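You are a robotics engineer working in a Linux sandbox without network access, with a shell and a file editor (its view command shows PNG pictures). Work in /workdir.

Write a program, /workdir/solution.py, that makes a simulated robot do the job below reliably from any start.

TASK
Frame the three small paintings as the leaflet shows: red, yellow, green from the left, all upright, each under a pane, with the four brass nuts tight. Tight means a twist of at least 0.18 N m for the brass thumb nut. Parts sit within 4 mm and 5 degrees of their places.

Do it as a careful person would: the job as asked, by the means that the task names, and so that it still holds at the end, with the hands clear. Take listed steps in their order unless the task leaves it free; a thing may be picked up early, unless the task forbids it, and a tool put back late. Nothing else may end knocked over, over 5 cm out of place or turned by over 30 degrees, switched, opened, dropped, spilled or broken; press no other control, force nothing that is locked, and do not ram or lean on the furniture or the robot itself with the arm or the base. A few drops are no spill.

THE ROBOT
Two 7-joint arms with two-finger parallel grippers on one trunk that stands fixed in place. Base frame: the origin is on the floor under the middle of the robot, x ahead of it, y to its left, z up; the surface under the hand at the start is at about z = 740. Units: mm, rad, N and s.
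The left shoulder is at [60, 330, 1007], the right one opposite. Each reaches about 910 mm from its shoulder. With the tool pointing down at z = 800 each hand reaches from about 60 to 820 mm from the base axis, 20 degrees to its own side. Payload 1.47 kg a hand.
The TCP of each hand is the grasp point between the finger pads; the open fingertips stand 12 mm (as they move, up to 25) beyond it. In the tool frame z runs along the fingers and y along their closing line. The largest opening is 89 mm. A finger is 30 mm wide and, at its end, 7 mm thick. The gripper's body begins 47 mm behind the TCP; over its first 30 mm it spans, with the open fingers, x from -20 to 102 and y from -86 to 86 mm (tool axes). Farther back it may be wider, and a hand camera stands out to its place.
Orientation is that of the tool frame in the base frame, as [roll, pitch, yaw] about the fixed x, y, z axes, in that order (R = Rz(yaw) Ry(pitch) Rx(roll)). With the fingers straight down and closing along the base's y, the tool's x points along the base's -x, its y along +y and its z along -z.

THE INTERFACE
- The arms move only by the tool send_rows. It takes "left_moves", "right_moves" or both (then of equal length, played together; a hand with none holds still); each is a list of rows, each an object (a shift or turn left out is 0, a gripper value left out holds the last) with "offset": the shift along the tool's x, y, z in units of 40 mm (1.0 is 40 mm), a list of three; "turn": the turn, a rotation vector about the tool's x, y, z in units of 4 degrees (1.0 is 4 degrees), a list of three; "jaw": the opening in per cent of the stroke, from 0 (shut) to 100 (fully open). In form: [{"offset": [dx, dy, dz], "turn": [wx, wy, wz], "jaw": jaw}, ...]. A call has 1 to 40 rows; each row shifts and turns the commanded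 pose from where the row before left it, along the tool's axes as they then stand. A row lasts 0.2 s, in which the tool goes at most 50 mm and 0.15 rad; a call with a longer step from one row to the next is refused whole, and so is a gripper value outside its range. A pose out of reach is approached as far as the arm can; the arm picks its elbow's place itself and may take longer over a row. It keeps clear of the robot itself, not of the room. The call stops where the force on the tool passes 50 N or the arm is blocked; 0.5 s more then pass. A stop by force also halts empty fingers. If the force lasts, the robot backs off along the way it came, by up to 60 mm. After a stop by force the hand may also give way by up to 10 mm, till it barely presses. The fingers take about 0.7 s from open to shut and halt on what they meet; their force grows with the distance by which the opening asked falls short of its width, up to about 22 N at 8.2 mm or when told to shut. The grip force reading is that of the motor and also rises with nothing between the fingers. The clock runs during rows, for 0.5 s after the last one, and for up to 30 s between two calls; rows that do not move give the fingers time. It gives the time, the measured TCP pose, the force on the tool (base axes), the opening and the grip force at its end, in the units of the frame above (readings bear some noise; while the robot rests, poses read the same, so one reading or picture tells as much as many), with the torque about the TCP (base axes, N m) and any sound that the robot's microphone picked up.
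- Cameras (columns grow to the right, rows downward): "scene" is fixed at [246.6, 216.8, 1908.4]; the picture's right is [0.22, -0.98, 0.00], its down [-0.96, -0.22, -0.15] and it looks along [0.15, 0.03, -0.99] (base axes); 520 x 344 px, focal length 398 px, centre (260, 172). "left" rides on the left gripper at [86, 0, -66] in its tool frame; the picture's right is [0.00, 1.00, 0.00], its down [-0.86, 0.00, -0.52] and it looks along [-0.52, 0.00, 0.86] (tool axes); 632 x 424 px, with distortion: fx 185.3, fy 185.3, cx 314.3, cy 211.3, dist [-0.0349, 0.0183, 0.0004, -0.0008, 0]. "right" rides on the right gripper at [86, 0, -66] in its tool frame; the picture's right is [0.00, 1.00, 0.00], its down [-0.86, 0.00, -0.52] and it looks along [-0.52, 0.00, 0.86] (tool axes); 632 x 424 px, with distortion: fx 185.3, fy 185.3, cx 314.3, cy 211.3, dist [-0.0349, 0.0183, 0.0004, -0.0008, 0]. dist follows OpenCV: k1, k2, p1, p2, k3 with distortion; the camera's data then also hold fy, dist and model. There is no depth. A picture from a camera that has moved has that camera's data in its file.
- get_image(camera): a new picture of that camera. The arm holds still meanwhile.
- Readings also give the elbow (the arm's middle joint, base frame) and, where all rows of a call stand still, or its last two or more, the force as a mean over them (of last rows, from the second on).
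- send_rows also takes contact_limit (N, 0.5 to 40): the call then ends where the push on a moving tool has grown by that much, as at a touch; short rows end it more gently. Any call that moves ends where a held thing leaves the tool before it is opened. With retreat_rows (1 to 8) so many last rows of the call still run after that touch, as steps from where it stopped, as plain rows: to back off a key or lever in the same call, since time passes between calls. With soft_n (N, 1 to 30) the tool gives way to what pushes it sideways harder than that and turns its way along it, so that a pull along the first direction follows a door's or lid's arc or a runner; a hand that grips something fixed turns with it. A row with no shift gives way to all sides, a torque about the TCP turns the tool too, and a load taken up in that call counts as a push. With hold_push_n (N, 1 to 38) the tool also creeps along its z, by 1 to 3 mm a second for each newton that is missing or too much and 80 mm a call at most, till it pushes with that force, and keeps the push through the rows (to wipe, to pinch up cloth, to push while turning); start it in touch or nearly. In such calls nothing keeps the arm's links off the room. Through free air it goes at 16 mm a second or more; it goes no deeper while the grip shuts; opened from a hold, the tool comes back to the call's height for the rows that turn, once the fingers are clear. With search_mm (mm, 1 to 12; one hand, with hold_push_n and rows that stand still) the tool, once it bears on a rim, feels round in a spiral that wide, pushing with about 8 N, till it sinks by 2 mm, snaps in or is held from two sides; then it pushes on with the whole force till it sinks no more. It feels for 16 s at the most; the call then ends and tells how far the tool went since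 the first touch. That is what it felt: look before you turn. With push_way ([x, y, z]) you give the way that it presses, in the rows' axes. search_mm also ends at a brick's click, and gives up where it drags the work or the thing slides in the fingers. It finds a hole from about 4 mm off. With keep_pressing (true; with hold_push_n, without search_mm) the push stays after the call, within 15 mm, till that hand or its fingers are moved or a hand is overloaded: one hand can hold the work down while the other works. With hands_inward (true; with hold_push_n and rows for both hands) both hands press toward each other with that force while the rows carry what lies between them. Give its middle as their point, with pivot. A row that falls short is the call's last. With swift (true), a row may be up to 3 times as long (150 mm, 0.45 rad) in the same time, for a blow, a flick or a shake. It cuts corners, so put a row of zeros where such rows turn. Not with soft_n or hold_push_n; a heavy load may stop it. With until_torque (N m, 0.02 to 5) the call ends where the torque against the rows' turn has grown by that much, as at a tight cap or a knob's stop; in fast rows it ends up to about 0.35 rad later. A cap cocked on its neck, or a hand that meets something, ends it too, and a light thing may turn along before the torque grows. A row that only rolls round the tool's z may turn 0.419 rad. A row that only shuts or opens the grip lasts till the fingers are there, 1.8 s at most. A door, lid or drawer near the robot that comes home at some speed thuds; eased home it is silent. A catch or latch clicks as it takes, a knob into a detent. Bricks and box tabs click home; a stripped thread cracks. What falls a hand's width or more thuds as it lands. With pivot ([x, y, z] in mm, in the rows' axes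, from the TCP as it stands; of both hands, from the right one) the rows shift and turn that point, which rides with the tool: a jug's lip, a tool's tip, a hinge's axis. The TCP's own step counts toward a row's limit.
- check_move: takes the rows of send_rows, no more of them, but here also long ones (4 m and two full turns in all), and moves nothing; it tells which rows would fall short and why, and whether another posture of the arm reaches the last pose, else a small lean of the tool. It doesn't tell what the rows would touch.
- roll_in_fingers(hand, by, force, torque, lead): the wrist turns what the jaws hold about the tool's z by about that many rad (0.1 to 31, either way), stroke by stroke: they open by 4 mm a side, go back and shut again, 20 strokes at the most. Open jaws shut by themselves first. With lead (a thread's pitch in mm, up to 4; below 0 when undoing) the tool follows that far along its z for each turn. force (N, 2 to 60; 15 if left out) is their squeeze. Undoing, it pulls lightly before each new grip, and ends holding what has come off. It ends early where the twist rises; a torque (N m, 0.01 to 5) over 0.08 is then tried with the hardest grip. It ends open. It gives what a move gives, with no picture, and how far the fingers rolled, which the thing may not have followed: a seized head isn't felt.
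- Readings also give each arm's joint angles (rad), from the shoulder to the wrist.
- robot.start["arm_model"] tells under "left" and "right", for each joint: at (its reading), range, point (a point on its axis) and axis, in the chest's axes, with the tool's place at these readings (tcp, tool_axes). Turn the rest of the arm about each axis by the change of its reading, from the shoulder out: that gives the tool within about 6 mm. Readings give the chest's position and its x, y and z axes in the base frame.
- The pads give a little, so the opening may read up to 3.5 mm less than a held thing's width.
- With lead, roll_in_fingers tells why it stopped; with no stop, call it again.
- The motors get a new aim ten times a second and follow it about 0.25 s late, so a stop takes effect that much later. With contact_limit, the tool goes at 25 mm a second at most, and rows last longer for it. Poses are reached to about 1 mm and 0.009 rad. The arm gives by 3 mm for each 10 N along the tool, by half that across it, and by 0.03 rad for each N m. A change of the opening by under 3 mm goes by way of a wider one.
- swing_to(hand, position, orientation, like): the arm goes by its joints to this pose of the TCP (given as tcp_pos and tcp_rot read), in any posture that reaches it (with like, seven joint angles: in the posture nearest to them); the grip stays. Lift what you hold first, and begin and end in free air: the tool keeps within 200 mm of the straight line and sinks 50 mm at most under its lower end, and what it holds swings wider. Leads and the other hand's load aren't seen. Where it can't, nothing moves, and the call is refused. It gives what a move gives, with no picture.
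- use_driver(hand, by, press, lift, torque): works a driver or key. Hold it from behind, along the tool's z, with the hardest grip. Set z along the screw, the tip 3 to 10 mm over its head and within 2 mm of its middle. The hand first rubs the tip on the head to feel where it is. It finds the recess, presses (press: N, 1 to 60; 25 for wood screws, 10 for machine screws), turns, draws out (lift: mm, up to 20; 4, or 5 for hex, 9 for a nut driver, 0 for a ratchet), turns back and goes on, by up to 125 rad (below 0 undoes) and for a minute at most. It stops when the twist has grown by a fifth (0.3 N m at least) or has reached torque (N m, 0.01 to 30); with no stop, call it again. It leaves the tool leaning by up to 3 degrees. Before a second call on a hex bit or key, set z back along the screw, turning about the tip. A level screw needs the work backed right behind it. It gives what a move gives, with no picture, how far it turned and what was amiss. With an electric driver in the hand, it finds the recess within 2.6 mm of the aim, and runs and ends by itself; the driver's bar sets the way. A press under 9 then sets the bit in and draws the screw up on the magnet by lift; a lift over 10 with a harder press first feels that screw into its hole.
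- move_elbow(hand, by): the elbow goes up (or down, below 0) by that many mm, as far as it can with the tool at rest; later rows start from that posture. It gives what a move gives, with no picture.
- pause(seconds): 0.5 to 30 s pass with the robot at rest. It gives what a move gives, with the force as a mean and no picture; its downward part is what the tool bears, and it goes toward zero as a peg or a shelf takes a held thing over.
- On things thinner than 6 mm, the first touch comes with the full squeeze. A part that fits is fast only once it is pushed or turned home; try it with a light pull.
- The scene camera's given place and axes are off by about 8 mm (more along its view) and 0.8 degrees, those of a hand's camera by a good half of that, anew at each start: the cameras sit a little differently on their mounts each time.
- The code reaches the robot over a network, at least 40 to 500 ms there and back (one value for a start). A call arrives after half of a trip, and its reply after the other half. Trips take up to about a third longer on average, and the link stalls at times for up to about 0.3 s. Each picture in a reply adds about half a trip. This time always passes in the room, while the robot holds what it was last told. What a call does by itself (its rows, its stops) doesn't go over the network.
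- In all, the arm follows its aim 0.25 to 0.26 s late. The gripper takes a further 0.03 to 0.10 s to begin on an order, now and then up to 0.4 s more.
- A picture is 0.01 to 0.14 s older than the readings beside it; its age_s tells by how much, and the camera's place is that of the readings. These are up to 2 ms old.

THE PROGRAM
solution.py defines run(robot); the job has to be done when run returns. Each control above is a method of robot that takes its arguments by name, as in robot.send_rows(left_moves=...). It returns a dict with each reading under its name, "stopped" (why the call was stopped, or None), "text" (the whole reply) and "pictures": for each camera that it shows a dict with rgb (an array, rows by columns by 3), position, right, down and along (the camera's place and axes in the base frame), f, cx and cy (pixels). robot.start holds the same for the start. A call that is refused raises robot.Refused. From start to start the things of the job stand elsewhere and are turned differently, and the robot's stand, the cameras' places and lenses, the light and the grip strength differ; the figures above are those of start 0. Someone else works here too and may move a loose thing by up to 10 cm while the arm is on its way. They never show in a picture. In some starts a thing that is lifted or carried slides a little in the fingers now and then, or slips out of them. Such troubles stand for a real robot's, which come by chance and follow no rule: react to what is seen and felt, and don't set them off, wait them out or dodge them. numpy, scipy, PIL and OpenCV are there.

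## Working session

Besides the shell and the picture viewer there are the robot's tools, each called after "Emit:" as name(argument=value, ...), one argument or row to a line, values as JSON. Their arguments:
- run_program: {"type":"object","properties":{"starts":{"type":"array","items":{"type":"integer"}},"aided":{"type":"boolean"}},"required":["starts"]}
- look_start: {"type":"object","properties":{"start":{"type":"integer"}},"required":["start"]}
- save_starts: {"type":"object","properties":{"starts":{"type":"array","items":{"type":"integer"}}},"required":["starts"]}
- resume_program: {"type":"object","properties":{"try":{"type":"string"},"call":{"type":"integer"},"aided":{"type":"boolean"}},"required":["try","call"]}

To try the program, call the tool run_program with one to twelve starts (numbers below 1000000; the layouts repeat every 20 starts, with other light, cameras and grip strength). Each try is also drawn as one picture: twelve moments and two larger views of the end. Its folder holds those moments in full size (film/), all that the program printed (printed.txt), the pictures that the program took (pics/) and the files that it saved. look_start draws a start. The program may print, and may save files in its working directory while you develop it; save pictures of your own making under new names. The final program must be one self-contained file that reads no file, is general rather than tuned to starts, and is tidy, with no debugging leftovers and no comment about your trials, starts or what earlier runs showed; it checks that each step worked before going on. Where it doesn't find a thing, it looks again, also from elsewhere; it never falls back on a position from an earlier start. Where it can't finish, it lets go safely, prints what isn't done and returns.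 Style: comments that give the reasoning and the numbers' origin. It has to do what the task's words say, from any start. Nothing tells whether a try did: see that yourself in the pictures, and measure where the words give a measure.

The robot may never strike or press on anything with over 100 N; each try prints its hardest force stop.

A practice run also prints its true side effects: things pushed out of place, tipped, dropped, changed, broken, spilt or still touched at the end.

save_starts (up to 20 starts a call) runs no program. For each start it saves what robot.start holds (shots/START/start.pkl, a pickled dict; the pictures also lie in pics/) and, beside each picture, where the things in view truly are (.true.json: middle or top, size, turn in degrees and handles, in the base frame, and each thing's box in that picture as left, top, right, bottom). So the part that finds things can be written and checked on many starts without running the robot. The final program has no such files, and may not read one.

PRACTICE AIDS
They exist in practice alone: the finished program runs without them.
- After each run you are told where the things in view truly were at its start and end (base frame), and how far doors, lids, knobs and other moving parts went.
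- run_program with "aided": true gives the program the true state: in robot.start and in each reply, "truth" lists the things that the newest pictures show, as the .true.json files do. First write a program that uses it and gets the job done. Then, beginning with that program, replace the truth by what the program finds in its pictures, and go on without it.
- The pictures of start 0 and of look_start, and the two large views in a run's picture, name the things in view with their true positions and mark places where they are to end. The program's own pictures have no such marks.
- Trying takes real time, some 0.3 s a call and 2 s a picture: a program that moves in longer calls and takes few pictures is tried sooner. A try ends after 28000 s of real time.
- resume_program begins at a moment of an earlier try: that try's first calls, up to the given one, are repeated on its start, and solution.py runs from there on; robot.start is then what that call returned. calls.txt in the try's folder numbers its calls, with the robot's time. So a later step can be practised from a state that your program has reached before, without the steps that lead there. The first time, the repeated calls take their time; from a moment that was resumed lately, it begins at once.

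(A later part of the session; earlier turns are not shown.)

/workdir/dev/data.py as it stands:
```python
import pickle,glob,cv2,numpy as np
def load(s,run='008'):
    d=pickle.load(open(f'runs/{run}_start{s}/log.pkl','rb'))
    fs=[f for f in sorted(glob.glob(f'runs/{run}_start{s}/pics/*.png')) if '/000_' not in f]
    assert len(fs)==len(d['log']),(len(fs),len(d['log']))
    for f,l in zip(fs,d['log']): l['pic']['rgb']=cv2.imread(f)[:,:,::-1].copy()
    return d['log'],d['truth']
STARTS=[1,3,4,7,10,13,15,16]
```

```bash
cd /workdir && cat src/h_job.py; cat dev/hook.py; cat dev/tr.py; cat dev/lg.py; cat dev/build.py
```

```text
# ---------------------------------------------------------------------------
# The job
# ---------------------------------------------------------------------------

TIGHT = 0.27                 # N m: half as much again as is asked for
# Where a part is tried, in mm beside its seat, with a new look before each round.
# The arm's own scatter often does it at the second go.
ROUNDS = [[(0, 0), (0, 0)], [(0, 0), (0.7, 0), (-0.7, 0)], [(0, 0), (0, 0.7), (0, -0.7)],
          [(0.7, 0.7), (-0.7, -0.7), (0.7, -0.7), (-0.7, 0.7)]]


class Job(Scout):

    def do(self):
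        self.persist(self.survey)
        for step in STEPS:
            for _ in step:
                self.persist(self.fill_one, step)
        # The stack settles as its four corners are drawn down, so each nut is tried once more.
        for seat in self.room.filled[-4:]:
            self.persist(self.tighten_again, seat)

    def persist(self, action, *arguments):
        for tries_left in reversed(range(8)):
            try:
                return action(*arguments)
            except (Trouble, self.robot.Refused) as trouble:
                if not tries_left:
                    raise
                print(f'Trying again: {trouble}.')
                self.empty_hands()

    def fill_one(self, step):
        self.make_workable()
        self.fill(*self.choose([seat for seat in step if seat not in self.room.filled]))

    def choose(self, seats):
        """The part and seat that are easiest to bring together."""
        room = self.room
        for shape in dict.fromkeys(seat.shape for seat in seats):
            if not any(part.shape is shape for part in room.loose):
                self.search(shape, room.frame)
        pairs = [(part, seat) for seat in seats for part in room.loose if part.shape is seat.shape]
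        return min(pairs, key=lambda pair: -1 if room.seat_of(pair[0]) is pair[1] else room.direct(*pair).cost)

    def fill(self, part, seat):
        """Bring the part into its seat, if need be by way of the table and the other hand."""
        room = self.room
        for _ in range(5):
            hand = self.find_again(part, room.plan(part, seat))
            if room.seat_of(part):
                seat = room.seat_of(part)
                if part.shape is NUT:
                    hand = self.reach_for_stud(seat, part.pose[2, 3] - room.frame[2, 3])
            else:
                move = room.plan(part, seat)
                if np.isinf(move.cost):
                    raise Trouble(f'no hand can bring the {part.shape.name} to its place')
                hand = move.hand
                self.pick(part, move)
                if move.seat is None:
                    self.set_down(hand, move.goal)
                    continue
                self.insert(hand, seat, inverse(room.frame) @ move.goal)
            if part.shape is NUT:
                self.tighten(hand, seat)
            elif part.shape.holds is PLATE_HOLDS:
                self.bed_down(hand, seat)
            elif not self.sits(hand, seat):
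                continue
            room.loose.remove(part)
            room.filled.append(seat)
            return
        raise Trouble(f'the {part.shape.name} does not go into its place')

    def find_again(self, part, move):
        """A close look by the hand that is likely to take the part; gives that hand."""
        hand = move.hand or self.nearest_hand(part.pose)
        if not self.inspect(hand, part, part.pose @ move.grip.tool if move.hand else None):
            self.room.loose.remove(part)
            self.search(part.shape, part.pose)
            raise Trouble(f'a {part.shape.name} was not where it had been')
        return hand

    # -- taking and putting down --

    def pick(self, part, move):
        hand, grip, shape = move.hand, move.grip, part.shape
        # Where a finger has met something before, such as a tray's rim, less room and less depth must do.
        opening, least_depth = (grip.width + 9, 3.5) if part.bumps else (grip.width + 14, 5.5)
        fingers = finger_points(grip.width)
        self.travel(hand, part.pose @ grip.tool @ pose((0, 0, -shape.depth - 22)), opening)
        fit = refine([Fit(shape.edges, part.pose, (2, 2, 0.3, 0.5, 0.5, 1))], [hand.view()], (4, 2.5, 1.5, 1.0))
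        if fit.support < 0.25:
            raise Trouble(f'the {shape.name} has moved')
        part.pose = fit.pose
        goal = part.pose @ grip.tool
        hand.align(goal @ pose((0, 0, -shape.depth - 2)), fingers, 0.9, 1.0)
        depth = shape.depth - hand.feel(goal[:3, 3] - hand.tool()[:3, 3], 4)
        if hand.reply['stopped'] and depth < min(shape.depth - 1.2, least_depth):
            part.bumps.append(apply(hand.tool(), finger_ends(grip.width)))
            hand.rise(15)
            raise Trouble(f'the fingers met something beside the {shape.name}')
        if shape.depth < 6:
            # The fingertips sink as they close, so a thin part is met gently and at the right height.
            hand.jaw(grip.width + 5)
            hand.align(goal, fingers, 1.5, 0.35, tries=5)
        hand.jaw(0)
        if abs(hand.read('width') - grip.width) > 3:
            hand.jaw(grip.width + 14)
            raise Trouble(f'the fingers did not close on the {shape.name} as they should')
        # The pads centre the part and square it up; along them it stays as it lay.
        slip = inverse(hand.tool()) @ goal
        hand.part, hand.grip_width = part, hand.read('width')
        hand.held = pose(slip[:3, 3] * (1, 0, 1), tilt=turn_of(slip) * (0, 1, 0)) @ inverse(grip.tool)
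        if lean_of(part.pose) < 4 and apart(part.pose, self.room.frame) > 170:
            self.room.rests.append(Part(shape, pose(part.pose[:3, 3], yaw_of(part.pose))))
        hand.go(pose(8 * UP) @ hand.tool(), step=4.0, rest=0)

    def set_down(self, hand, where):
        """Lower the held part until it, or a fingertip, touches."""
        goal = where @ inverse(hand.held)
        self.travel(hand, pose(20 * UP) @ goal)
        hand.align(pose(8 * UP) @ goal, finger_points(hand.grip_width), 1.5, 2.0)
        hand.feel(-16 * UP, 3)
        hand.release()

    def empty_hands(self):
        for hand in self.hands * 3:
            if hand.part:
                grip = Grip(hand.part.shape, 0, 0, 0)
                grip.tool = inverse(hand.held)
                move = self.room.by_way_of_table(hand.part, None, [Move(0, hand, grip)])
                try:
                    self.set_down(hand, move.goal if move.hand else hand.part.pose)
                except Trouble as trouble:
                    print(f'While putting a part down: {trouble}.')
        if any(hand.part for hand in self.hands):
            raise Trouble('a part cannot be put down')

    # -- seating --

    def sight(self, hand, placed):
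        """One picture of the held part and the frame, from beside the seat so that the studs show."""
        shape, room = hand.part.shape, self.room
        for _ in range(3):
            tool = room.frame @ placed @ inverse(hand.held)
            if shape.colour == 'wood':
                aside = (-10, 36 * np.sign(apply(inverse(tool), room.frame[:3, 3])[1]), 0)
            else:
                aside = (-25, 0, -40) if shape is MOUNT else (-45, 0, 0)
            view = self.look(hand, tool @ pose(aside))
            fit = measure_held(shape, view, hand.held, room.covers() if shape.colour == 'wood' else [])
            if fit.support > 0.4:
                hand.held = inverse(view.tool) @ fit.pose
            if self.track_frame([view], [(view.tool @ hand.held, shape.solid)]):
                return
            before = room.frame
            self.locate_frame(hand)
            if apart(before, room.frame) < 3:        # it has not moved: the close view was a poor one
                return
        raise Trouble('the frame keeps moving')

    def insert(self, hand, seat, placed):
        """Lower the held part into the seat (placed: its pose there, in the frame's axes) and let go.

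        The play is 1 mm and the arm is good to half of that, so a part that stops on a rim or a stud
        is lifted and tried again.
        """
        shape, room = seat.shape, self.room

        def height():
            return (inverse(room.frame) @ hand.tool() @ hand.held)[2, 3]

        for tries in ROUNDS:
            if tries is ROUNDS[2]:
                self.locate_frame(hand)
            self.sight(hand, placed)
            outline = corners(hand.held, shape.solid)
            tool = room.frame @ placed @ inverse(hand.held)
            if hand.stretch(tool) > REACH + 8:
                raise Trouble(f'the place of the {shape.name} is out of reach')
            # The fingers stop on the frame; a plate drops the rest of the way. A nut stays on top of its stud.
            below_tips = apply(tool, finger_points(hand.grip_width))[:, 2].min() - (room.frame @ placed)[2, 3]
            end = STUD_TOP - 1 if shape is NUT else max(placed[2, 3], FRAME_TOP - below_tips)
            start = max(seat.entry, end) + (3 if shape.size[0] > 100 else 2)
            self.travel(hand, pose((start + 8 - placed[2, 3]) * UP) @ tool)
            for aside in tries:
                shift = np.r_[aside, start - placed[2, 3]] + 0.3 * seat.lean_to
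                hand.align(room.frame @ pose(shift) @ placed @ inverse(hand.held), outline, 0.45, 1.0)
                hand.feel((end - (4 if shape is NUT else 1.5) - height()) * UP, 2.5)
                if end + 1.5 < height() < seat.entry - 5:
                    # It is on the studs, and rubs on them or on its neighbour.
                    hand.go(pose(room.frame[:3, :3] @ seat.lean_to * 0.7 + UP) @ hand.tool(), rest=0)
                    hand.feel((end - 1.5 - height()) * UP, 7)
                if shape is NUT:
                    if abs(height() - end) < 1.7 and hand.reply['stopped']:
                        return
                elif height() < end + (0.8 if shape.holds is PLATE_HOLDS else 4.5):
                    # Nothing could stop a rail less than 7 mm above its seat; it has slid in the fingers.
                    hand.release()
                    return
                hand.go(pose((start - height()) * UP) @ hand.tool(), step=8.0, rest=0)
        raise Trouble(f'the {shape.name} does not go into its place')

    def sits(self, hand, seat):
        """Feel whether the mount or rail is down: if it hangs on a stud, its middle is 7 mm or more too high."""
        room, shape = self.room, seat.shape
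        spots = [(other, room.frame @ seat.pose @ tool_pose((x, y, shape.size[2]), yaw + flip), np.hypot(x, y))
                 for other in self.hands for x, y, yaw, _ in shape.holds for flip in (0, 180)]
        hand, tool, _ = min(spots, key=lambda spot: room.pose_cost(spot[0], pose(25 * UP) @ spot[1], 14)
                            + spot[2] / 10 + 8 * (spot[0] is not hand) + abs(hand.wrist(spot[1]) - hand.unwound_wrist()) / 100)
        return -1.5 < self.touch(hand, tool, headroom=18) - seat.pose[2, 3] - shape.size[2] < 2.5

    def bed_down(self, hand, seat):
        """See by touch that a plate lies flat in its pocket. One that hangs on the rim is pushed in."""
        room, shape = self.room, seat.shape
        top = room.frame @ seat.pose @ pose(shape.size[2] * UP)
        reach = hand.tool()[:3, 3] - top[:3, 3]
        tool = tool_pose(top[:3, 3] + reach * (1, 1, 0), yaw_of(hand.tool() @ DOWN))
        for attempt in range(5):
            excess = self.touch(hand, tool) - seat.pose[2, 3] - shape.size[2]
            if abs(excess + 0.4) < 1.1:          # a light plate gives by about 0.4 mm under the fingers
                return
            if excess < 0:
                raise Trouble(f'the {shape.name} is not in its pocket')
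            # Fingers that shut just above the frame, down to the plate's size, centre it over the pocket.
            width, yaws = (shape.size[1], (0, 180)) if attempt % 2 else (shape.size[0], (90, 270))
            tools = [room.frame @ tool_pose((seat.pose[0, 3], 0, FRAME_TOP + 0.5 + fingertip(width)), yaw) for yaw in yaws]
            squeeze = hand.within_reach(min(tools, key=lambda tool: room.pose_cost(hand, tool, width)))
            self.travel(hand, pose(14 * UP) @ squeeze, width + 12)
            hand.align(pose(5 * UP) @ squeeze, finger_points(width), 0.5, 1.5)
            if hand.feel(squeeze[:3, 3] - hand.tool()[:3, 3], 3) < 1.5:
                hand.jaw(width - 1)
                hand.jaw(width + 12)
        raise Trouble(f'the {shape.name} does not lie flat in its pocket')

    def tighten(self, hand, seat):
        """Run the nut between the fingers down its stud, 7 turns of 1 mm pitch, and feel that it is down."""
        room, grip = self.room, inverse(self.room.frame) @ hand.tool()
        if hand.part:
            hand.part.pose, hand.part = hand.tool() @ hand.held, None
        for _ in range(3):
            for _ in range(4):           # a call turns it for a minute, which is about three turns
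                hand.reply = self.robot.roll_in_fingers(hand=hand.side, by=25.0, lead=1.0, torque=TIGHT)
                if hand.reply['stopped']:
                    break
            tight = 'torque asked for' in (hand.reply['stopped'] or '')
            top = tool_pose(seat.pose[:3, 3] + NUT.size[2] * UP, yaw_of(grip @ DOWN))
            excess = self.touch(hand, room.frame @ top, headroom=12) - top[2, 3]
            if excess < -3:
                raise Trouble('the nut is not on its stud')
            if tight and excess < 1.8:
                return
            self.reach_round_nut(hand, pose(excess * UP) @ top)
            if tight:                    # it has bound on its way down: a turn back frees it
                hand.reply = self.robot.roll_in_fingers(hand=hand.side, by=-min(6.3, 6.3 * (6 - excess)), lead=-1.0)
        raise Trouble('the nut does not run down its stud')

    def reach_round_nut(self, hand, top):
        """Open fingers round a nut on its stud; top is the tool's pose on the nut's top, in the frame's axes."""
        width = NUT.size[0]
        goal = self.room.frame @ pose((fingertip(width) - NUT.depth) * UP) @ top
        self.travel(hand, pose((NUT.depth + 12) * UP) @ goal, width + 14)
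        hand.align(pose((NUT.depth + 2) * UP) @ goal, finger_points(width), 0.9, 1.0)
        hand.feel(goal[:3, 3] - hand.tool()[:3, 3], 4)
        hand.align(goal, finger_points(width), 0.6, 1.0)

    def reach_for_stud(self, seat, height):
        """The same for a nut that is at this height on its stud, from afar; gives the hand."""
        room = self.room
        move = cheapest(room.seat_costs(seat, room.frame))
        hand = move.hand or self.nearest_hand(room.frame @ seat.pose)
        tool = move.goal @ move.grip.tool if move.hand else tool_pose((0, 0, 0), 120)
        yaw = yaw_of(inverse(room.frame) @ tool @ DOWN)
        self.locate_frame(hand)              # tightening a nut can turn the frame a little
        self.reach_round_nut(hand, tool_pose((*seat.pose[:2, 3], height + NUT.size[2]), yaw))
        return hand

    def tighten_again(self, seat):
        self.tighten(self.reach_for_stud(seat, RAIL_TOP), seat)

    # -- moving the frame --

    def make_workable(self):
        """If a stud is out of both hands' reach, or too near the leaflet, slide the frame a little."""
        room = self.room
        if room.workable(room.frame):
            return
        shift, swept, blocking = room.frame_shift()
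        for part in blocking:
            self.find_again(part, Move(np.inf))
            move = room.by_way_of_table(part, None, keep_free=widened(swept[:, :2], 10))
            if np.isinf(move.cost):
                raise Trouble(f'there is no other place for the {part.shape.name} that lies before the frame')
            self.pick(part, move)
            self.set_down(move.hand, move.goal)
        hand = self.nearest_hand(room.frame)
        aim = room.frame[:3, 3] + shift
        self.locate_frame(hand)
        body = Part(FRAME, room.frame)
        grip = min(grips_of(FRAME), key=lambda grip: sum(
            room.pose_cost(hand, pose(by) @ room.frame @ grip.tool, grip.width) for by in (0 * shift, shift)) + grip.cost)
        goal = body.pose @ grip.tool
        self.travel(hand, pose(25 * UP) @ goal, grip.width + 14)
        hand.align(pose((FRAME.depth + 2) * UP) @ goal, finger_points(grip.width), 1.2, 1.0)
        if hand.feel(goal[:3, 3] - hand.tool()[:3, 3], 4) > FRAME.depth - 3.2:
            raise Trouble('the fingers found no hold on the frame')
        hand.jaw(0)
        before = hand.tool()
        hand.feel((aim - room.frame[:3, 3]) * (1, 1, 0), 15)
        room.frame = pose((hand.tool() - before)[:3, 3] * (1, 1, 0)) @ room.frame
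        hand.jaw(grip.width + 14)
        self.locate_frame(hand)

    def finish(self):
        self.empty_hands()
        for hand in self.hands:
            self.park(hand)


def run(robot):
    job = Job(robot)
    try:
        job.do()
        print('The three paintings are framed and the four nuts are tight.')
    except (Trouble, robot.Refused) as trouble:
        missing = [seat.shape.name for step in STEPS for seat in step if seat not in job.room.filled]
        print(f'Stopped: {trouble}. Not done: {", ".join(missing) or "the last check of the nuts"}.')
    try:
        job.finish()
    except (Trouble, robot.Refused) as trouble:
        print(f'The hands are not clear of the work: {trouble}.')


# ======================= development hook (not part of the final program) =======================
import pickle, time, traceback, sys, functools
np.set_printoptions(precision=2, suppress=True, linewidth=220)
LOG = []; TRUTH = {}; STATE = dict(job=None, depth=0, stack=[], troubles=0); LIMIT = 3000; TROUBLES = 6
NAMES = {'frame back': FRAME, 'window mount': MOUNT, 'acrylic pane': PANE, 'brass thumb nut': NUT, 'short frame rail': SHORT_RAIL,
         'long frame rail': LONG_RAIL, **{p.name: p for p in PAINTINGS}}
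OUT = []
def say(*a):
    job = STATE['job']; t = max(h.reply['clock'] for h in job.hands) if job else 0
    OUT.append('%6.1f ' % t + '  ' * len(STATE['stack']) + ' '.join(str(x) for x in a))
def P(w): return '(%.1f %.1f %.1f y%.1f t%.1f)' % (*w[:3, 3], yaw_of(w), lean_of(w))
def vs(shape, w):
    ts = [t for t in (LOG[-1]['truth'] or []) if NAMES.get(t['name']) is shape] if LOG else []
    if not ts: return ''
    c = apply(w, (25 if shape is FRAME else shape.size[2] / 2) * UP); t = min(ts, key=lambda t: np.linalg.norm(c - t['centre']))
    m = 360 if shape in PAINTINGS else 180
    return 'TRUE-ERR %s yaw %.1f tilt %d' % ((c - t['centre']).round(1), 0 if shape is NUT else (yaw_of(w) - t['yaw'] + m / 2) % m - m / 2, t['tilt'])
def safely(f, *a):
    try: return f(*a)
    except Exception as e: return 'HOOK ERROR %r' % e
def wrap(cls, name, before=None, after=None):
    f = getattr(cls, name)
    @functools.wraps(f)
    def g(self, *a, **k):
        if before: say(name, safely(before, self, *a))
        STATE['stack'].append(name)
        try: r = f(self, *a, **k)
        except Trouble as e:
            if not hasattr(e, 'told'): e.told = say('TROUBLE', e); STATE['troubles'] += 1
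            raise
        finally: STATE['stack'].pop()
        if after:
            m = safely(after, self, r, *a)
            if m is not None: say(name, '->', m)
        return r
    setattr(cls, name, g)
def _view(self):
    if self.reply['clock'] > LIMIT or STATE['troubles'] > TROUBLES: raise KeyboardInterrupt('dev limit')
    r = self.robot.get_image(camera=self.side); pic = r['pictures'][self.side]
    v = View(pic, self.camera, self.tool(), self.read('width')); job = STATE['job']
    LOG.append(dict(side=self.side, pic={k: x for k, x in pic.items() if k != 'rgb'}, tool=self.tool(), width=self.read('width'), truth=r.get('truth'),
                    stack=list(STATE['stack']), corr=self.camera.correction.copy(), off=self.camera.offset(), frame=job.room.frame,
                    held=(self.part.shape.name, self.held.copy()) if self.part else None, filled=[(s.shape.name, s.pose) for s in job.room.filled],
                    loose=[(p.shape.name, p.pose) for p in job.room.loose], leaflet=job.room.leaflet))
    v.number = len(LOG)
    return v
Hand.view = _view
_refine = refine
def refine(fits, views, radii=(6, 4, 2.5, 1.5, 1.0), camera=None):
    f = _refine(fits, views, radii, camera)
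    if STATE['stack'] and STATE['stack'][-1] in ('pick', 'track_frame', 'locate_frame'):
        d = inverse(f.start) @ f.pose
        say('fit', f.edges[0].material, '#', [v.number for v in views], 'sup %.2f n %d' % (f.support, f.count), 'moved', d[:3, 3], turn_of(d), ' '.join('%d/%d' % (g.count, g.seen) for g in fits[1:]))
    return f
_measure = measure
def measure(shape, views, guess, screens):
    f = _measure(shape, views, guess, screens); say('measure #', [v.number for v in views], P(f.pose), 'sup %.2f n %d' % (f.support, f.count), vs(shape, f.pose)); return f
_mh = measure_held
def measure_held(shape, view, held, screens):
    f = _mh(shape, view, held, screens); d = inverse(view.tool) @ f.pose @ inverse(held)
    say('held #', view.number, 'sup %.2f n %d' % (f.support, f.count), 'moved', (inverse(view.tool) @ f.pose)[:3, 3] - held[:3, 3], turn_of(d)); return f
_send = Hand.send
def send(self, rows, **o):
    try: return _send(self, rows, **o)
    finally:
        j = self.read('joint angles'); st = self.reply['stopped']
        extra = [l for l in self.reply['text'].split('\n') if any(w in l for w in ('sound', 'hear', 'leant', 'short'))]
        if (st and 'as much as was asked' not in st) or extra or abs(j[6]) > 2.85 and self.reply['clock'] > 15: say('!!', self.side, st, extra, j, P(self.tool() @ DOWN))
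Hand.send = send
_align = Hand.align
def align(self, goal, points, *a, **k):
    t = self.reply['clock']; _align(self, goal, points, *a, **k); e = inverse(goal) @ self.tool()
    say('align %.1fs' % (self.reply['clock'] - t), 'miss %.2f' % np.linalg.norm(apply(goal, points) - apply(self.tool(), points), axis=1).max(), e[:3, 3], turn_of(e))
Hand.align = align
wrap(Hand, 'feel', after=lambda s, r, way, force: 'left %.1f of %.1f tips %.1f part %s F %s T %s %s' % (r, np.linalg.norm(way), s.tips(), (s.tool() @ s.held)[:3, 3].round(1) if s.part else '', s.read('wrist_force'), s.read('torque'), 'stop' if s.reply['stopped'] else ''))
wrap(Hand, 'jaw', after=lambda s, r, w: '%.0f: w %.1f f %.0f tips %.1f F %s' % (w, s.read('width'), s.read('gripper_force'), s.tips(), s.read('wrist_force')))
wrap(Job, 'calibrate', lambda s, h, b: h.side, lambda s, r, h, b: '%s %s %s %s' % (h.camera.correction[:3, 3], turn_of(h.camera.correction), P(s.room.frame), vs(FRAME, s.room.frame)))
wrap(Job, 'feel_height', None, lambda s, r, h, v: '%s %s %s' % (h.camera.correction[:3, 3], P(s.room.frame), vs(FRAME, s.room.frame)))
wrap(Job, 'survey', None, lambda s, r: 'leaflet %s ' % P(s.room.leaflet) + ' '.join(p.shape.name[:5] + P(p.pose) for p in s.room.loose))
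wrap(Job, 'track_frame', None, lambda s, r, *a, **k: '%s %s %s' % (r, P(s.room.frame), vs(FRAME, s.room.frame)))
wrap(Hand, 'untwist', lambda s: '%s %s' % (s.side, s.read('joint angles')), lambda s, r: s.read('joint angles')[2] if s.twist() > 8 else None)
wrap(Job, 'search_frame', lambda s, h: h.side)
wrap(Job, 'locate_frame', lambda s, h: h.side)
wrap(Job, 'inspect', lambda s, h, p, *a: '%s %s %s' % (h.side, p.shape.name, P(p.pose)), lambda s, r, *a: None if r else 'NOT FOUND')
wrap(Job, 'search', lambda s, sh, near: sh.name)
wrap(Job, 'fill', lambda s, p, seat: '===== %s %s' % (p.shape.name, seat.pose[:3, 3]))
wrap(Job, 'pick', lambda s, p, m: '%s cost %.1f grip %s goal %s %s j %s' % (m.hand.side, m.cost, P(m.grip.tool @ DOWN), P(m.goal), 'seat' if m.seat else 'RELAY', m.hand.read('joint angles')))
wrap(Job, 'set_down', lambda s, h, w: P(w))
wrap(Job, 'sight', None, lambda s, r, h, placed: '%s %s elbow %s' % (P(h.tool() @ h.held), vs(h.part.shape, h.tool() @ h.held), h.read('elbow')))
wrap(Job, 'insert', lambda s, *a: '')
wrap(Job, 'touch', None, lambda s, r, *a: '%.1f' % r)
wrap(Job, 'sits', None, lambda s, r, *a: r)
wrap(Job, 'bed_down', lambda s, *a: '')
wrap(Job, 'tighten', lambda s, *a: '')
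wrap(Job, 'reach_for_stud', lambda s, seat, h: '===== again %s' % seat.pose[:3, 3])
wrap(Room, 'frame_shift', None, lambda s, r: '%s blocking %s' % (r[0], [p.shape.name for p in r[2]]))
_run = run
_init = Job.__init__
def __init(self, robot): _init(self, robot); STATE['job'] = self
Job.__init__ = __init
class Spy:
    def __init__(s, r): s.r = r
    def __getattr__(s, n): return getattr(s.r, n)
    def roll_in_fingers(s, **k):
        r = s.r.roll_in_fingers(**k); h = k['hand']
        say('roll', k['by'], r['stopped'], r.get('fingers rolled'), r.get('strokes'), r[h + '_tcp_pos'], r[h + '_joint angles'][6], r[h + '_width'],
            [l for l in r['text'].split('\n') if not l.startswith(('left_', 'right_', 'chest', 'clock', 'stopped', 'fingers', 'strokes', 'truth'))][:6])
        return r
def run(robot):
    t0 = time.time()
    try: _run(Spy(robot))
    except BaseException: say(traceback.format_exc()); print(traceback.format_exc()[-300:])
    finally:
        say('END real %.0f s' % (time.time() - t0)); print(OUT[-1])
        open('trace.txt', 'w').write('\n'.join(OUT) + '\n'); pickle.dump(LOG, open('log.pkl', 'wb'))
import sys,re,glob
# tr.py run start [from to] [regex to keep | -regex to drop]
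run,s=sys.argv[1:3]; a=sys.argv[3:]
t0,t1=(float(a[0]),float(a[1])) if len(a)>1 else (0,1e9); pat=a[-1] if len(a)%2 else '-align|fit dark|insert $|bed_down $'
out=[];last=None
for l in open(f'runs/{run}_start{s}/trace.txt'):
    try: t=float(l[:7])
    except: pass
    if not t0<=t<=t1: continue
    if pat[0]=='-' and re.search(pat[1:],l.rstrip('\n')) or pat[0]!='-' and not re.search(pat,l): continue
    l=re.sub(r' +',' ',l.strip()).replace('TRUE-ERR','E').replace('hand out of reach, approached as far as the arm can','OOR').replace(' (1 is at the shoulder)','').replace(' painting','').replace(' t0.0','').replace(' tilt 0','')
    l=re.sub(r' T \[.*?\]','',l); key=re.sub(r'[-\d.]+','',l)
    if key==last and '!!' in l: continue
    last=key; out.append(l[:190])
n=70
print('\n'.join(out[:n])); 
if len(out)>n: print('...',len(out)-n,'more')
exec(open('dev/vt.py').read())
import pickle,glob,os
from PIL import Image
class FixCam(Camera):
    def offset(self): return self.off
def log_of(run,s):
    d=glob.glob(f'runs/{run}_start{s}')[0]
    L=pickle.load(open(d+'/log.pkl','rb'))
    fs=[f for f in sorted(glob.glob(d+'/pics/*.png'),key=lambda f:int(os.path.basename(f).split('_')[0])) if not os.path.basename(f).startswith('000_') and 'scene' not in f]
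    last={}
    for l in L: last[l['side']]=l
    cams={}
    for side,l in last.items():
        c=FixCam(); c.correction=l['corr']; c.off=l['off']; cams[side]=c
    class Lazy(dict):
        def __missing__(s,k):
            if k=='view':
                s['view']=View(dict(s['pic'],rgb=np.array(Image.open(s['file']).convert('RGB'))),cams[s['side']],s['tool'],s['width']); return s['view']
            raise KeyError(k)
    out=[None]
    for k,(l,f) in enumerate(zip(L,fs)):
        assert l['side'] in f,(k,f)
        l=Lazy(l); l['file']=f; l['n']=k+1; out.append(l)
    return out,cams
def true_of(l,name): return [t for t in l['truth'] if t['name']==name]
import glob,sys
def source(): return '\n\n'.join(open(f).read() for f in sorted(glob.glob('/workdir/src/*.py')))
if __name__=='__main__':
    s=source()
    if 'final' not in sys.argv: s+=open('/workdir/dev/hook.py').read()+''.join('\n'+a for a in sys.argv[1:])+'\n'
    compile(s,'s','exec'); open('/workdir/solution.py','w').write(s)
```

```bash
cd /workdir && cat dev/vt.py dev/ed.py; python dev/tr.py 018 5 'TROUBLE|=====|!!|roll|touch'
```

```text
import sys,time; sys.path.insert(0,'dev')
from data import *; import build
exec(compile(build.source(),'sol','exec'))
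np.set_printoptions(precision=2,suppress=True,linewidth=200)
SH={'frame back':FRAME,'window mount':MOUNT,'acrylic pane':PANE,'brass thumb nut':NUT,'short frame rail':SHORT_RAIL,'long frame rail':LONG_RAIL,**{p.name:p for p in PAINTINGS}}
def toolpose(read,side):
    T=np.eye(4); T[:3,:3]=Rotation.from_euler('xyz',read[side+'_tcp_rot']).as_matrix(); T[:3,3]=read[side+'_tcp_pos']; return T
def views_of(s,run='008'):
    L,T=load(s,run); cams={'left':Camera(),'right':Camera()}
    for l in L: l['view']=View(l['pic'],cams[l['side']],toolpose(l['read'],l['side']),l['read'][l['side']+'_width'])
    return L,T,cams
def tpose(t):
    return pose((*t['centre'][:2],t['centre'][2]-t['size'][2]/2),t['yaw'])
def draw(view,fits,zoom=3,radius=1.5,crop=None):
    im=cv2.resize(view.lens['rgb'],None,fx=zoom,fy=zoom,interpolation=cv2.INTER_CUBIC); allp=[]
    for f in fits:
        for e in f.edges:
            P,n,q,ok=trace(view,e,f.pose,radius,f.screens)
            if not len(P): continue
            px=view.project(P); allp.append(px)
            for a,b,g,nn in zip(px,q,ok,n):
                c=(0,0,255) if not g else (0,255,0) if abs((a-b)@nn)<.7 else (255,0,255)
                cv2.circle(im,tuple((((a+.5)*zoom-.5)*16).astype(int).tolist()),20,c,-1,cv2.LINE_AA,4)
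    if crop:
        c=(np.vstack(allp).mean(0)*zoom).astype(int) if allp else np.array([316,212])*zoom
        x=int(np.clip(c[0]-crop[0]//2,0,im.shape[1]-crop[0])); y=int(np.clip(c[1]-crop[1]//2,0,im.shape[0]-crop[1])); im=im[y:y+crop[1],x:x+crop[0]]
    return im
def sheet(ims,n,name='t'):
    ims=list(ims)
    while len(ims)%n: ims.append(ims[0]*0)
    cv2.imwrite(f'view/{name}.png',np.vstack([np.hstack(ims[i:i+n]) for i in range(0,len(ims),n)])[:,:,::-1])
def desc(f): return '%s yaw %.2f tilt %s sup %.2f n %d'%(f.pose[:3,3],yaw_of(f.pose),tilt_of(f.pose)[:2],f.support,f.count)
def calib(L,T,cams,show=False):
    for side,names in(('left',('frame back','window mount')),('right',[p.name for p in PAINTINGS])):
        V=[l['view'] for l in L if l['side']==side and l['name'] in('cal','survey')]
        ts=[t for t in T if t['name'] in names]
        F=[Fit(SH[t['name']].edges,tpose(t),LEVEL) for t in ts]; t0=time.time()
        refine(F,V,(8,6,4,2.5,1.5,1,1),cams[side])
        if show:
            print(side,cams[side].correction[:3,3],turn_of(cams[side].correction),'%.1fs'%(time.time()-t0))
            for f,t in zip(F,ts): print('    ',t['name'][:6],f.pose[:3,3]-tpose(t)[:3,3],'%.2f'%((yaw_of(f.pose)-t['yaw']+180)%360-180),'%.2f'%f.support,f.count)
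def sub(f,a,b,n=1):
    s=open(f).read(); assert s.count(a)>=1,(f,a); open(f,'w').write(s.replace(a,b) if n==0 else s.replace(a,b,n))
def between(f,a,b,new):
    s=open(f).read(); i=s.index(a); j=s.index(b,i+1) if b else len(s); open(f,'w').write(s[:i]+new+s[j:])
A,B,C,D,E,F,G,H=['src/%s.py'%n for n in 'a_geo b_shapes c_vision d_search e_hand f_room g_scout h_job'.split()]; K='dev/hook.py'
52.6 touch -> 24.0
73.6 fill ===== red [-82. 0. 14.]
129.9 touch -> 19.4
129.9 fill ===== yellow [ 0. 0. 14.]
172.0 touch -> 19.3
172.0 fill ===== green [82. 0. 14.]
226.8 touch -> 19.3
226.8 fill ===== pane [-82. 0. 20.]
277.0 touch -> 23.2
277.0 fill ===== pane [ 0. 0. 20.]
324.1 touch -> 23.1
324.1 fill ===== pane [82. 0. 20.]
353.9 TROUBLE a pane was not where it had been
353.9 fill ===== pane [82. 0. 20.]
395.1 touch -> 26.6
416.5 touch -> 23.3
416.5 fill ===== window mount [ 0. 0. 24.]
474.1 touch -> 27.9
474.1 fill ===== short rail [-133. 0. 28.]
522.1 touch -> 41.9
522.1 fill ===== short rail [133. 0. 28.]
579.0 touch -> 41.9
579.0 fill ===== long rail [ 0. -60. 28.]
624.0 touch -> 41.8
624.0 fill ===== long rail [ 0. 60. 28.]
670.8 touch -> 42.1
670.8 fill ===== nut [-133. -60. 42.]
713.2 roll 25.0 None 20.071 7 [415.4, 142.6, 814.7] 3.058 37.8 []
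775.3 roll 25.0 None 15.708 6 [415.1, 143.0, 813.5] 3.063 37.8 []
836.1 roll 25.0 the twist at the wrist rose to the torque asked for 2.723 3 [414.7, 142.6, 813.4] 2.093 37.8 []
871.5 touch -> 55.9
871.5 fill ===== nut [-133. 60. 42.]
917.3 roll 25.0 None 19.548 7 [477.2, 244.4, 813.0] -2.588 39.0 []
979.2 roll 25.0 None 15.882 6 [477.7, 245.4, 810.2] -2.779 37.9 []
1038.6 roll 25.0 the twist at the wrist rose to the torque asked for 2.723 3 [478.3, 246.2, 809.9] -1.958 37.9 []
1074.6 touch -> 55.8
1074.6 fill ===== nut [133. -60. 42.]
1110.5 roll 25.0 the grip shut on nothing 4.014 2 [646.6, -0.2, 817.5] -0.082 0.0 []
1138.1 touch -> 49.4
1138.1 TROUBLE the nut is not on its stud
1138.1 fill ===== nut [133. -60. 42.]
1190.9 TROUBLE a nut was not where it had been
1190.9 fill ===== nut [133. -60. 42.]
1225.0 roll 25.0 None 19.722 7 [641.3, 4.0, 815.0] 2.82 39.3 []
1287.4 roll 25.0 None 18.85 7 [642.2, 4.6, 812.6] 2.819 38.2 []
1356.7 roll 25.0 the twist at the wrist rose to the torque asked for 1.885 3 [641.0, 4.3, 812.1] 0.892 38.2 []
1389.6 touch -> 56.0
1703.3 fill ===== nut [133. 60. 42.]
1728.9 TROUBLE a nut was not where it had been
1728.9 fill ===== nut [133. 60. 42.]
1755.6 TROUBLE a nut was not where it had been
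1755.6 fill ===== nut [133. 60. 42.]
1781.7 TROUBLE a nut was not where it had been
1781.7 fill ===== nut [133. 60. 42.]
1808.2 TROUBLE a nut was not where it had been
1808.2 fill ===== nut [133. 60. 42.]
if self.reply['clock'] > LIMIT or STATE['troubles'] > TROUBLES: raise KeyboardInterrupt('dev limit')
```

```bash
cd /workdir && python dev/tr.py 018 5 1074 1230 '-fit dark'; echo; python dev/tr.py 018 5 1389 1830 '-fit dark|align'
```

```text
1074.6 feel -> left 6.5 of 19.0 tips 796.0 part F [-0.5, 0.6, 0.9] stop
1074.6 touch -> 55.8
1074.6 fill ===== nut [133. -60. 42.]
1074.6 inspect right nut (490.0 -364.0 743.0 y0.0)
1083.5 measure # [74, 75] (489.5 -366.8 739.9 y0.3 t3.5) sup 0.68 n 63 E [-0.2 -0.1 -0.1] yaw 0.0
1083.5 pick right cost 0.0 grip (0.0 0.0 29.0 y180.0) goal (643.5 3.5 782.2 y88.9) seat j [-0.019, -0.026, 0.066, 2.519, 0.002, 0.648, 0.045]
1090.6 fit brass # [76] sup 0.72 n 33 moved [-0.29 -0.09 -0.08] [-0.01 -0.09 -0. ]
1094.4 align 3.8s miss 0.28 [-0.06 0.11 -0.11] [ 0.03 -0.01 -0.13]
1096.2 feel -> left 0.4 of 12.6 tips 743.0 part F [-0.6, -0.1, -0.6]
1097.4 jaw -> 0: w 25.7 f 28 tips 742.6 F [-0.1, 0.1, 0.1]
1098.7 insert
1104.0 held # 77 sup 0.71 n 22 moved [-0.61 0.21 0.15] [-0. 1.42 -0. ]
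1104.0 fit brass # [77] sup 0.60 n 9 moved [ 0.09 -0.06 0. ] [-0. -0. -0.] 10/11 0/0 30/30 32/52 0/0
1104.0 track_frame -> True (560.6 123.5 740.1 y-31.1) E [ 0.6 -0.5 0.1] yaw -0.1
1104.0 sight -> (642.8 -42.6 808.1 y89.2 t1.4) E [-0.3 -0.7 0.1] yaw 0.0 tilt 4 elbow [289.7, -257.6, 1182.1]
1108.9 align 1.2s miss 0.85 [ 0.12 0.49 -0.58] [0.34 0.17 0.22]
1110.5 feel -> left 4.7 of 7.6 tips 793.8 part [643.9 3.9 789.9] F [0.1, 0.9, -0.5] stop
1110.5 tighten
1110.5 roll 25.0 the grip shut on nothing 4.014 2 [646.6, -0.2, 817.5] -0.082 0.0 []
1136.0 align 1.2s miss 1.41 [-0.1 0.67 -1.23] [ 0.34 -0.22 -0.12]
1138.1 feel -> left -0.7 of 19.0 tips 789.6 part F [0.0, -0.7, 0.1]
1138.1 touch -> 49.4
1138.1 TROUBLE the nut is not on its stud
1138.1 fill ===== nut [133. -60. 42.]
1138.1 inspect left nut (643.9 3.9 789.9 y88.7 t0.4)
1143.8 untwist left [-0.175, -0.447, -0.464, 2.391, -0.211, 1.164, -0.515]
1150.5 untwist left [0.086, 0.581, 0.524, 1.553, -0.309, 1.094, -0.908]
1153.7 measure # [78, 79] (638.2 6.0 778.3 y97.9 t37.3) sup 0.26 n 24 E [63.4 -8.8 36.8] yaw 0.0 tilt 180
1153.7 measure # [78, 79] (579.5 13.8 739.4 y0.7 t11.6) sup 0.63 n 58 E [ 0.6 0.8 -0.7] yaw 0.0 tilt 180
1153.7 measure # [78, 79] (562.1 99.1 782.6 y-12.9 t114.8) sup 0.32 n 23 E [-10.5 83.9 32.6] yaw 0.0 tilt 180
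1165.5 measure # [80, 81] (581.4 -6.9 787.4 y-3.5 t40.0) sup 0.21 n 19 E [ 4.4 -14.5 45.8] yaw 0.0 tilt 180
1165.5 measure # [80, 81] (595.1 -12.2 790.2 y-10.2 t59.6) sup 0.30 n 23 E [ 20.2 -19. 46.8] yaw 0.0 tilt 180
1165.5 measure # [80, 81] (581.5 14.4 739.7 y1.9 t17.9) sup 0.53 n 49 E [ 1.6 1.4 -0.7] yaw 0.0 tilt 180
1165.5 inspect -> NOT FOUND
1165.5 search nut
1181.6 inspect right nut (509.9 -228.1 743.0 y0.0)
1187.5 untwist right [-0.508, 0.276, 0.675, 2.002, -0.218, 0.934, -1.286]
1190.9 measure # [83, 84] (507.4 -230.6 746.6 y-5.0 t1.9) sup 0.78 n 72 E [ 0.5 -0.3 0.6] yaw 0.0
1190.9 TROUBLE a nut was not where it had been
1190.9 fill ===== nut [133. -60. 42.]
1190.9 inspect right nut (507.4 -230.6 746.6 y-5.0 t1.9)
1199.8 measure # [85, 86] (506.5 -230.2 745.9 y-10.1 t2.2) sup 0.65 n 60 E [-0.3 -0.2 -0.1] yaw 0.0
1199.8 pick right cost 0.0 grip (0.0 0.0 29.0 y180.0) goal (643.5 3.4 782.2 y88.9) seat j [0.241, 0.122, 0.126, 2.327, -0.019, 0.695, 0.466]
1205.9 fit brass # [87] sup 0.70 n 32 moved [-0.32 0.21 -0.14] [ 0.04 -0.08 -0.01]
1208.5 align 2.6s miss 1.27 [ 0.2 -0.37 -0.93] [ 0.29 0.17 -0.08]
1210.4 feel -> left 0.1 of 13.4 tips 749.9 part F [-0.5, 0.2, 0.4]
1211.7 jaw -> 0: w 25.8 f 28 tips 749.1 F [0.2, -0.2, -0.3]
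1213.0 insert
1218.3 held # 88 sup 0.75 n 24 moved [-0.78 0.06 0.16] [-0.05 0.97 -0. ]
1218.3 fit brass # [88] sup 0.80 n 12 moved [-0.25 -0.1 0. ] [ 0. -0. -0.08] 11/13 0/0 30/30 35/54 0/0
1218.3 track_frame -> True (560.4 123.5 740.1 y-31.2) E [ 0.4 -0.5 0.1] yaw 0.8
1218.3 sight -> (642.4 -41.5 810.7 y88.8 t0.9) E [ 0.4 -1.6 -0.3] yaw 0.0 tilt 2 elbow [290.9, -258.6, 1181.8]
1223.2 align 1.2s miss 0.78 [ 0.24 0.21 -0.7 ] [ 0. -0.1 0.02]
1225.0 feel -> left 4.3 of 7.7 tips 793.3 part [643.6 4.3 789.5] F [0.3, -0.3, 0.6] stop
1225.0 tighten
1225.0 roll 25.0 None 19.722 7 [641.3, 4.0, 815.0] 2.82 39.3 []

1389.6 feel -> left 6.4 of 19.0 tips 796.1 part F [0.2, -0.1, 0.9] stop
1389.6 touch -> 56.0
1389.6 search nut
1394.8 untwist left [-0.122, -0.457, -0.503, 2.375, -0.234, 1.189, -0.496]
1399.9 inspect right nut (640.4 -24.5 743.0 y0.0)
1401.3 untwist left [-0.147, 0.377, 0.604, 1.862, -0.255, 0.983, 0.569]
1412.3 measure # [90, 91] (646.2 -20.6 740.6 y-14.2 t65.8) sup 0.43 n 25 E [ 4.2 -31. -45.5] yaw 0.0
1412.3 measure # [90, 91] (654.1 -16.2 760.4 y-2.8 t59.1) sup 0.24 n 22 E [ 13.1 -14.3 -25. ] yaw 0.0
1412.3 measure # [90, 91] (625.3 -7.1 765.2 y10.9 t34.9) sup 0.32 n 29 E [-14.3 -7.9 -18.1] yaw 0.0
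1425.4 measure # [92, 93] (661.1 -15.1 757.6 y-8.0 t60.5) sup 0.30 n 28 E [ 14.5 -15.1 -28. ] yaw 0.0
1425.4 measure # [92, 93] (648.9 -22.5 742.5 y4.1 t54.3) sup 0.27 n 25 E [ 9.6 -21.5 -42.4] yaw 0.0
1425.4 measure # [92, 93] (627.6 -7.8 767.8 y2.8 t30.3) sup 0.34 n 31 E [-13.6 -8.3 -15.2] yaw 0.0
1425.4 inspect -> NOT FOUND
1425.4 inspect left nut (556.4 105.5 743.0 y0.0)
1439.0 untwist left [-0.106, -0.464, -0.522, 2.393, -0.244, 1.166, -0.485]
1446.3 measure # [94, 95] (561.1 108.5 752.6 y-0.0 t29.4) sup 0.22 n 20 E [-20.1 97.8 11.7] yaw 0.0 tilt 180
1446.3 measure # [94, 95] (555.5 110.7 750.3 y-2.7 t20.3) sup 0.22 n 20 E [-20.7 97.1 9.9] yaw 0.0 tilt 180
1446.3 measure # [94, 95] (577.5 13.8 739.9 y0.4 t7.2) sup 0.48 n 23 E [ 0.2 1.3 -0.2] yaw 0.0 tilt 180
1446.3 inspect -> NOT FOUND
1446.3 inspect left nut (384.4 143.5 743.0 y0.0)
1459.8 untwist left [-0.117, -0.11, 0.485, 2.393, 0.073, 0.845, -1.255]
1463.1 measure # [96, 97] (386.5 153.2 755.1 y-6.7 t57.5) sup 0.21 n 19 E [-24.2 6.1 -30.1] yaw 0.0
1463.1 measure # [96, 97] (408.3 162.9 761.0 y-1.8 t34.8) sup 0.25 n 23 E [ -6.6 15.9 -22.3] yaw 0.0
1463.1 measure # [96, 97] (428.4 160.9 735.4 y1.1 t16.6) sup 0.25 n 23 E [ 11.5 18.6 -46.9] yaw 0.0
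1476.1 measure # [98, 99] (399.3 158.1 741.1 y11.9 t70.4) sup 0.27 n 16 E [-13. 21.1 -45.6] yaw 0.0
1476.1 measure # [98, 99] (400.8 162.1 740.5 y-5.5 t32.5) sup 0.19 n 17 E [-16.3 15.9 -42.6] yaw 0.0
1476.1 measure # [98, 99] (445.3 159.5 740.7 y-12.1 t81.0) sup 0.33 n 25 E [ 24.7 20.5 -47.3] yaw 0.0
1476.1 inspect -> NOT FOUND
1489.1 inspect left nut (432.0 254.0 743.0 y0.0)
1495.3 measure # [101, 102] (440.6 254.0 735.4 y-0.0 t0.9) sup 0.01 n 1 E [-36.3 9. -46.6] yaw 0.0
1495.3 measure # [101, 102] (465.5 262.3 747.0 y-5.4 t34.5) sup 0.26 n 24 E [ -7.8 15.8 -36.2] yaw 0.0
1495.3 measure # [101, 102] (491.3 256.0 769.3 y0.7 t15.7) sup 0.35 n 32 E [ 14.5 9.1 -13. ] yaw 0.0
1507.9 measure # [103, 104] (473.9 255.2 757.9 y-2.2 t22.8) sup 0.26 n 24 E [ -2.1 12.7 -24.6] yaw 0.0
1507.9 measure # [103, 104] (462.4 257.6 762.2 y3.8 t29.2) sup 0.32 n 29 E [-12.9 9.6 -20.7] yaw 0.0
1507.9 measure # [103, 104] (494.6 258.4 763.5 y-11.3 t34.6) sup 0.34 n 31 E [ 15.5 10.1 -19.7] yaw 0.0
1507.9 inspect -> NOT FOUND
1520.7 inspect left nut (476.0 272.0 743.0 y0.0)
1526.9 measure # [106, 107] (474.4 267.4 760.4 y-4.3 t30.4) sup 0.20 n 18 E [ -0.5 19.6 -22.6] yaw 0.0
1526.9 measure # [106, 107] (494.7 256.6 763.7 y-10.9 t33.8) sup 0.34 n 31 E [ 15.5 8.4 -19.5] yaw 0.0
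1526.9 measure # [106, 107] (468.5 250.7 770.6 y11.0 t16.4) sup 0.36 n 33 E [ -7.2 4.2 -11.7] yaw 0.0
1526.9 inspect -> NOT FOUND
1543.0 inspect left nut (588.0 8.0 743.0 y0.0)
1547.5 untwist left [-0.136, -0.468, -0.496, 2.398, -0.237, 1.169, -0.487]
1554.9 untwist left [0.037, 0.398, 0.569, 1.82, -0.248, 0.998, -0.864]
1558.2 measure # [109, 110] (582.4 7.1 752.6 y-4.2 t8.6) sup 0.35 n 32 E [ 5.5 -5. 12.5] yaw 0.0 tilt 180
1558.2 measure # [109, 110] (578.9 10.5 739.2 y0.8 t8.6) sup 0.54 n 50 E [ 0.3 -0.6 -0.9] yaw 0.0 tilt 180
1558.2 measure # [109, 110] (644.3 25.6 749.4 y-6.1 t45.6) sup 0.24 n 22 E [ 1.9 26.6 -34.7] yaw 0.0
1558.2 inspect -> NOT FOUND
1577.6 inspect left nut (396.0 192.0 743.0 y0.0)
1579.0 untwist right [-0.077, 0.042, 0.784, 2.25, -0.04, 0.86, 0.733]
1584.3 untwist left [0.038, -0.52, -0.637, 2.384, -0.323, 1.21, -0.412]
1591.7 measure # [113, 114] (396.0 192.0 743.0 y0.0) sup 0.00 n 0 E [-19. 49. -39.] yaw 0.0
1591.7 measure # [113, 114] (478.6 264.2 762.3 y1.1 t15.7) sup 0.30 n 28 E [ 3.3 20. -19.9] yaw 0.0
1591.7 measure # [113, 114] (500.6 269.2 767.3 y-15.6 t67.7) sup 0.27 n 25 E [ 20.8 18.4 -19.1] yaw 0.0
1603.2 measure # [115, 116] (491.2 258.3 762.3 y11.6 t69.2) sup 0.21 n 16 E [ 8.5 16.3 -24.2] yaw 0.0
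1603.2 measure # [115, 116] (491.5 257.1 762.9 y0.6 t32.7) sup 0.28 n 26 E [ 13.1 8.6 -20.2] yaw 0.0
1603.2 measure # [115, 116] (461.2 250.3 764.0 y-1.6 t18.6) sup 0.27 n 25 E [-13.7 4.5 -18.3] yaw 0.0
1603.2 inspect -> NOT FOUND
1615.8 inspect left nut (474.0 218.0 743.0 y0.0)
1622.0 measure # [118, 119] (487.6 212.8 763.1 y19.6 t73.2) sup 0.29 n 22 E [ 4.6 -29.2 -23.9] yaw 0.0
1622.0 measure # [118, 119] (460.4 273.2 753.6 y4.1 t24.3) sup 0.28 n 25 E [-15.7 25.5 -29. ] yaw 0.0
1622.0 measure # [118, 119] (505.9 273.6 751.7 y-1.2 t35.7) sup 0.26 n 22 E [ 24.9 27.6 -31.6] yaw 0.0
1635.3 measure # [120, 121] (464.1 260.2 738.4 y1.1 t38.2) sup 0.18 n 17 E [-13.3 19.5 -45.1] yaw 0.0
1635.3 measure # [120, 121] (455.2 260.7 746.2 y7.3 t50.5) sup 0.23 n 21 E [-18.1 11.8 -38.4] yaw 0.0
1635.3 measure # [120, 121] (496.5 255.4 769.9 y-2.2 t39.9) sup 0.28 n 26 E [ 16. 7.6 -13.8] yaw 0.0
1635.3 inspect -> NOT FOUND
1635.3 inspect left nut (400.0 96.0 743.0 y0.0)
1649.3 measure # [122, 123] (400.0 96.0 743.0 y0.0) sup 0.00 n 0 E [-15. -47. -39.] yaw 0.0
1649.3 measure # [122, 123] (423.1 159.7 759.3 y1.1 t41.1) sup 0.23 n 14 E [ 12.6 16.1 -24.4] yaw 0.0
1649.3 measure # [122, 123] (406.2 152.4 772.4 y-2.6 t14.5) sup 0.51 n 30 E [-7. 9.5 -9.8] yaw 0.0
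... 92 more
```

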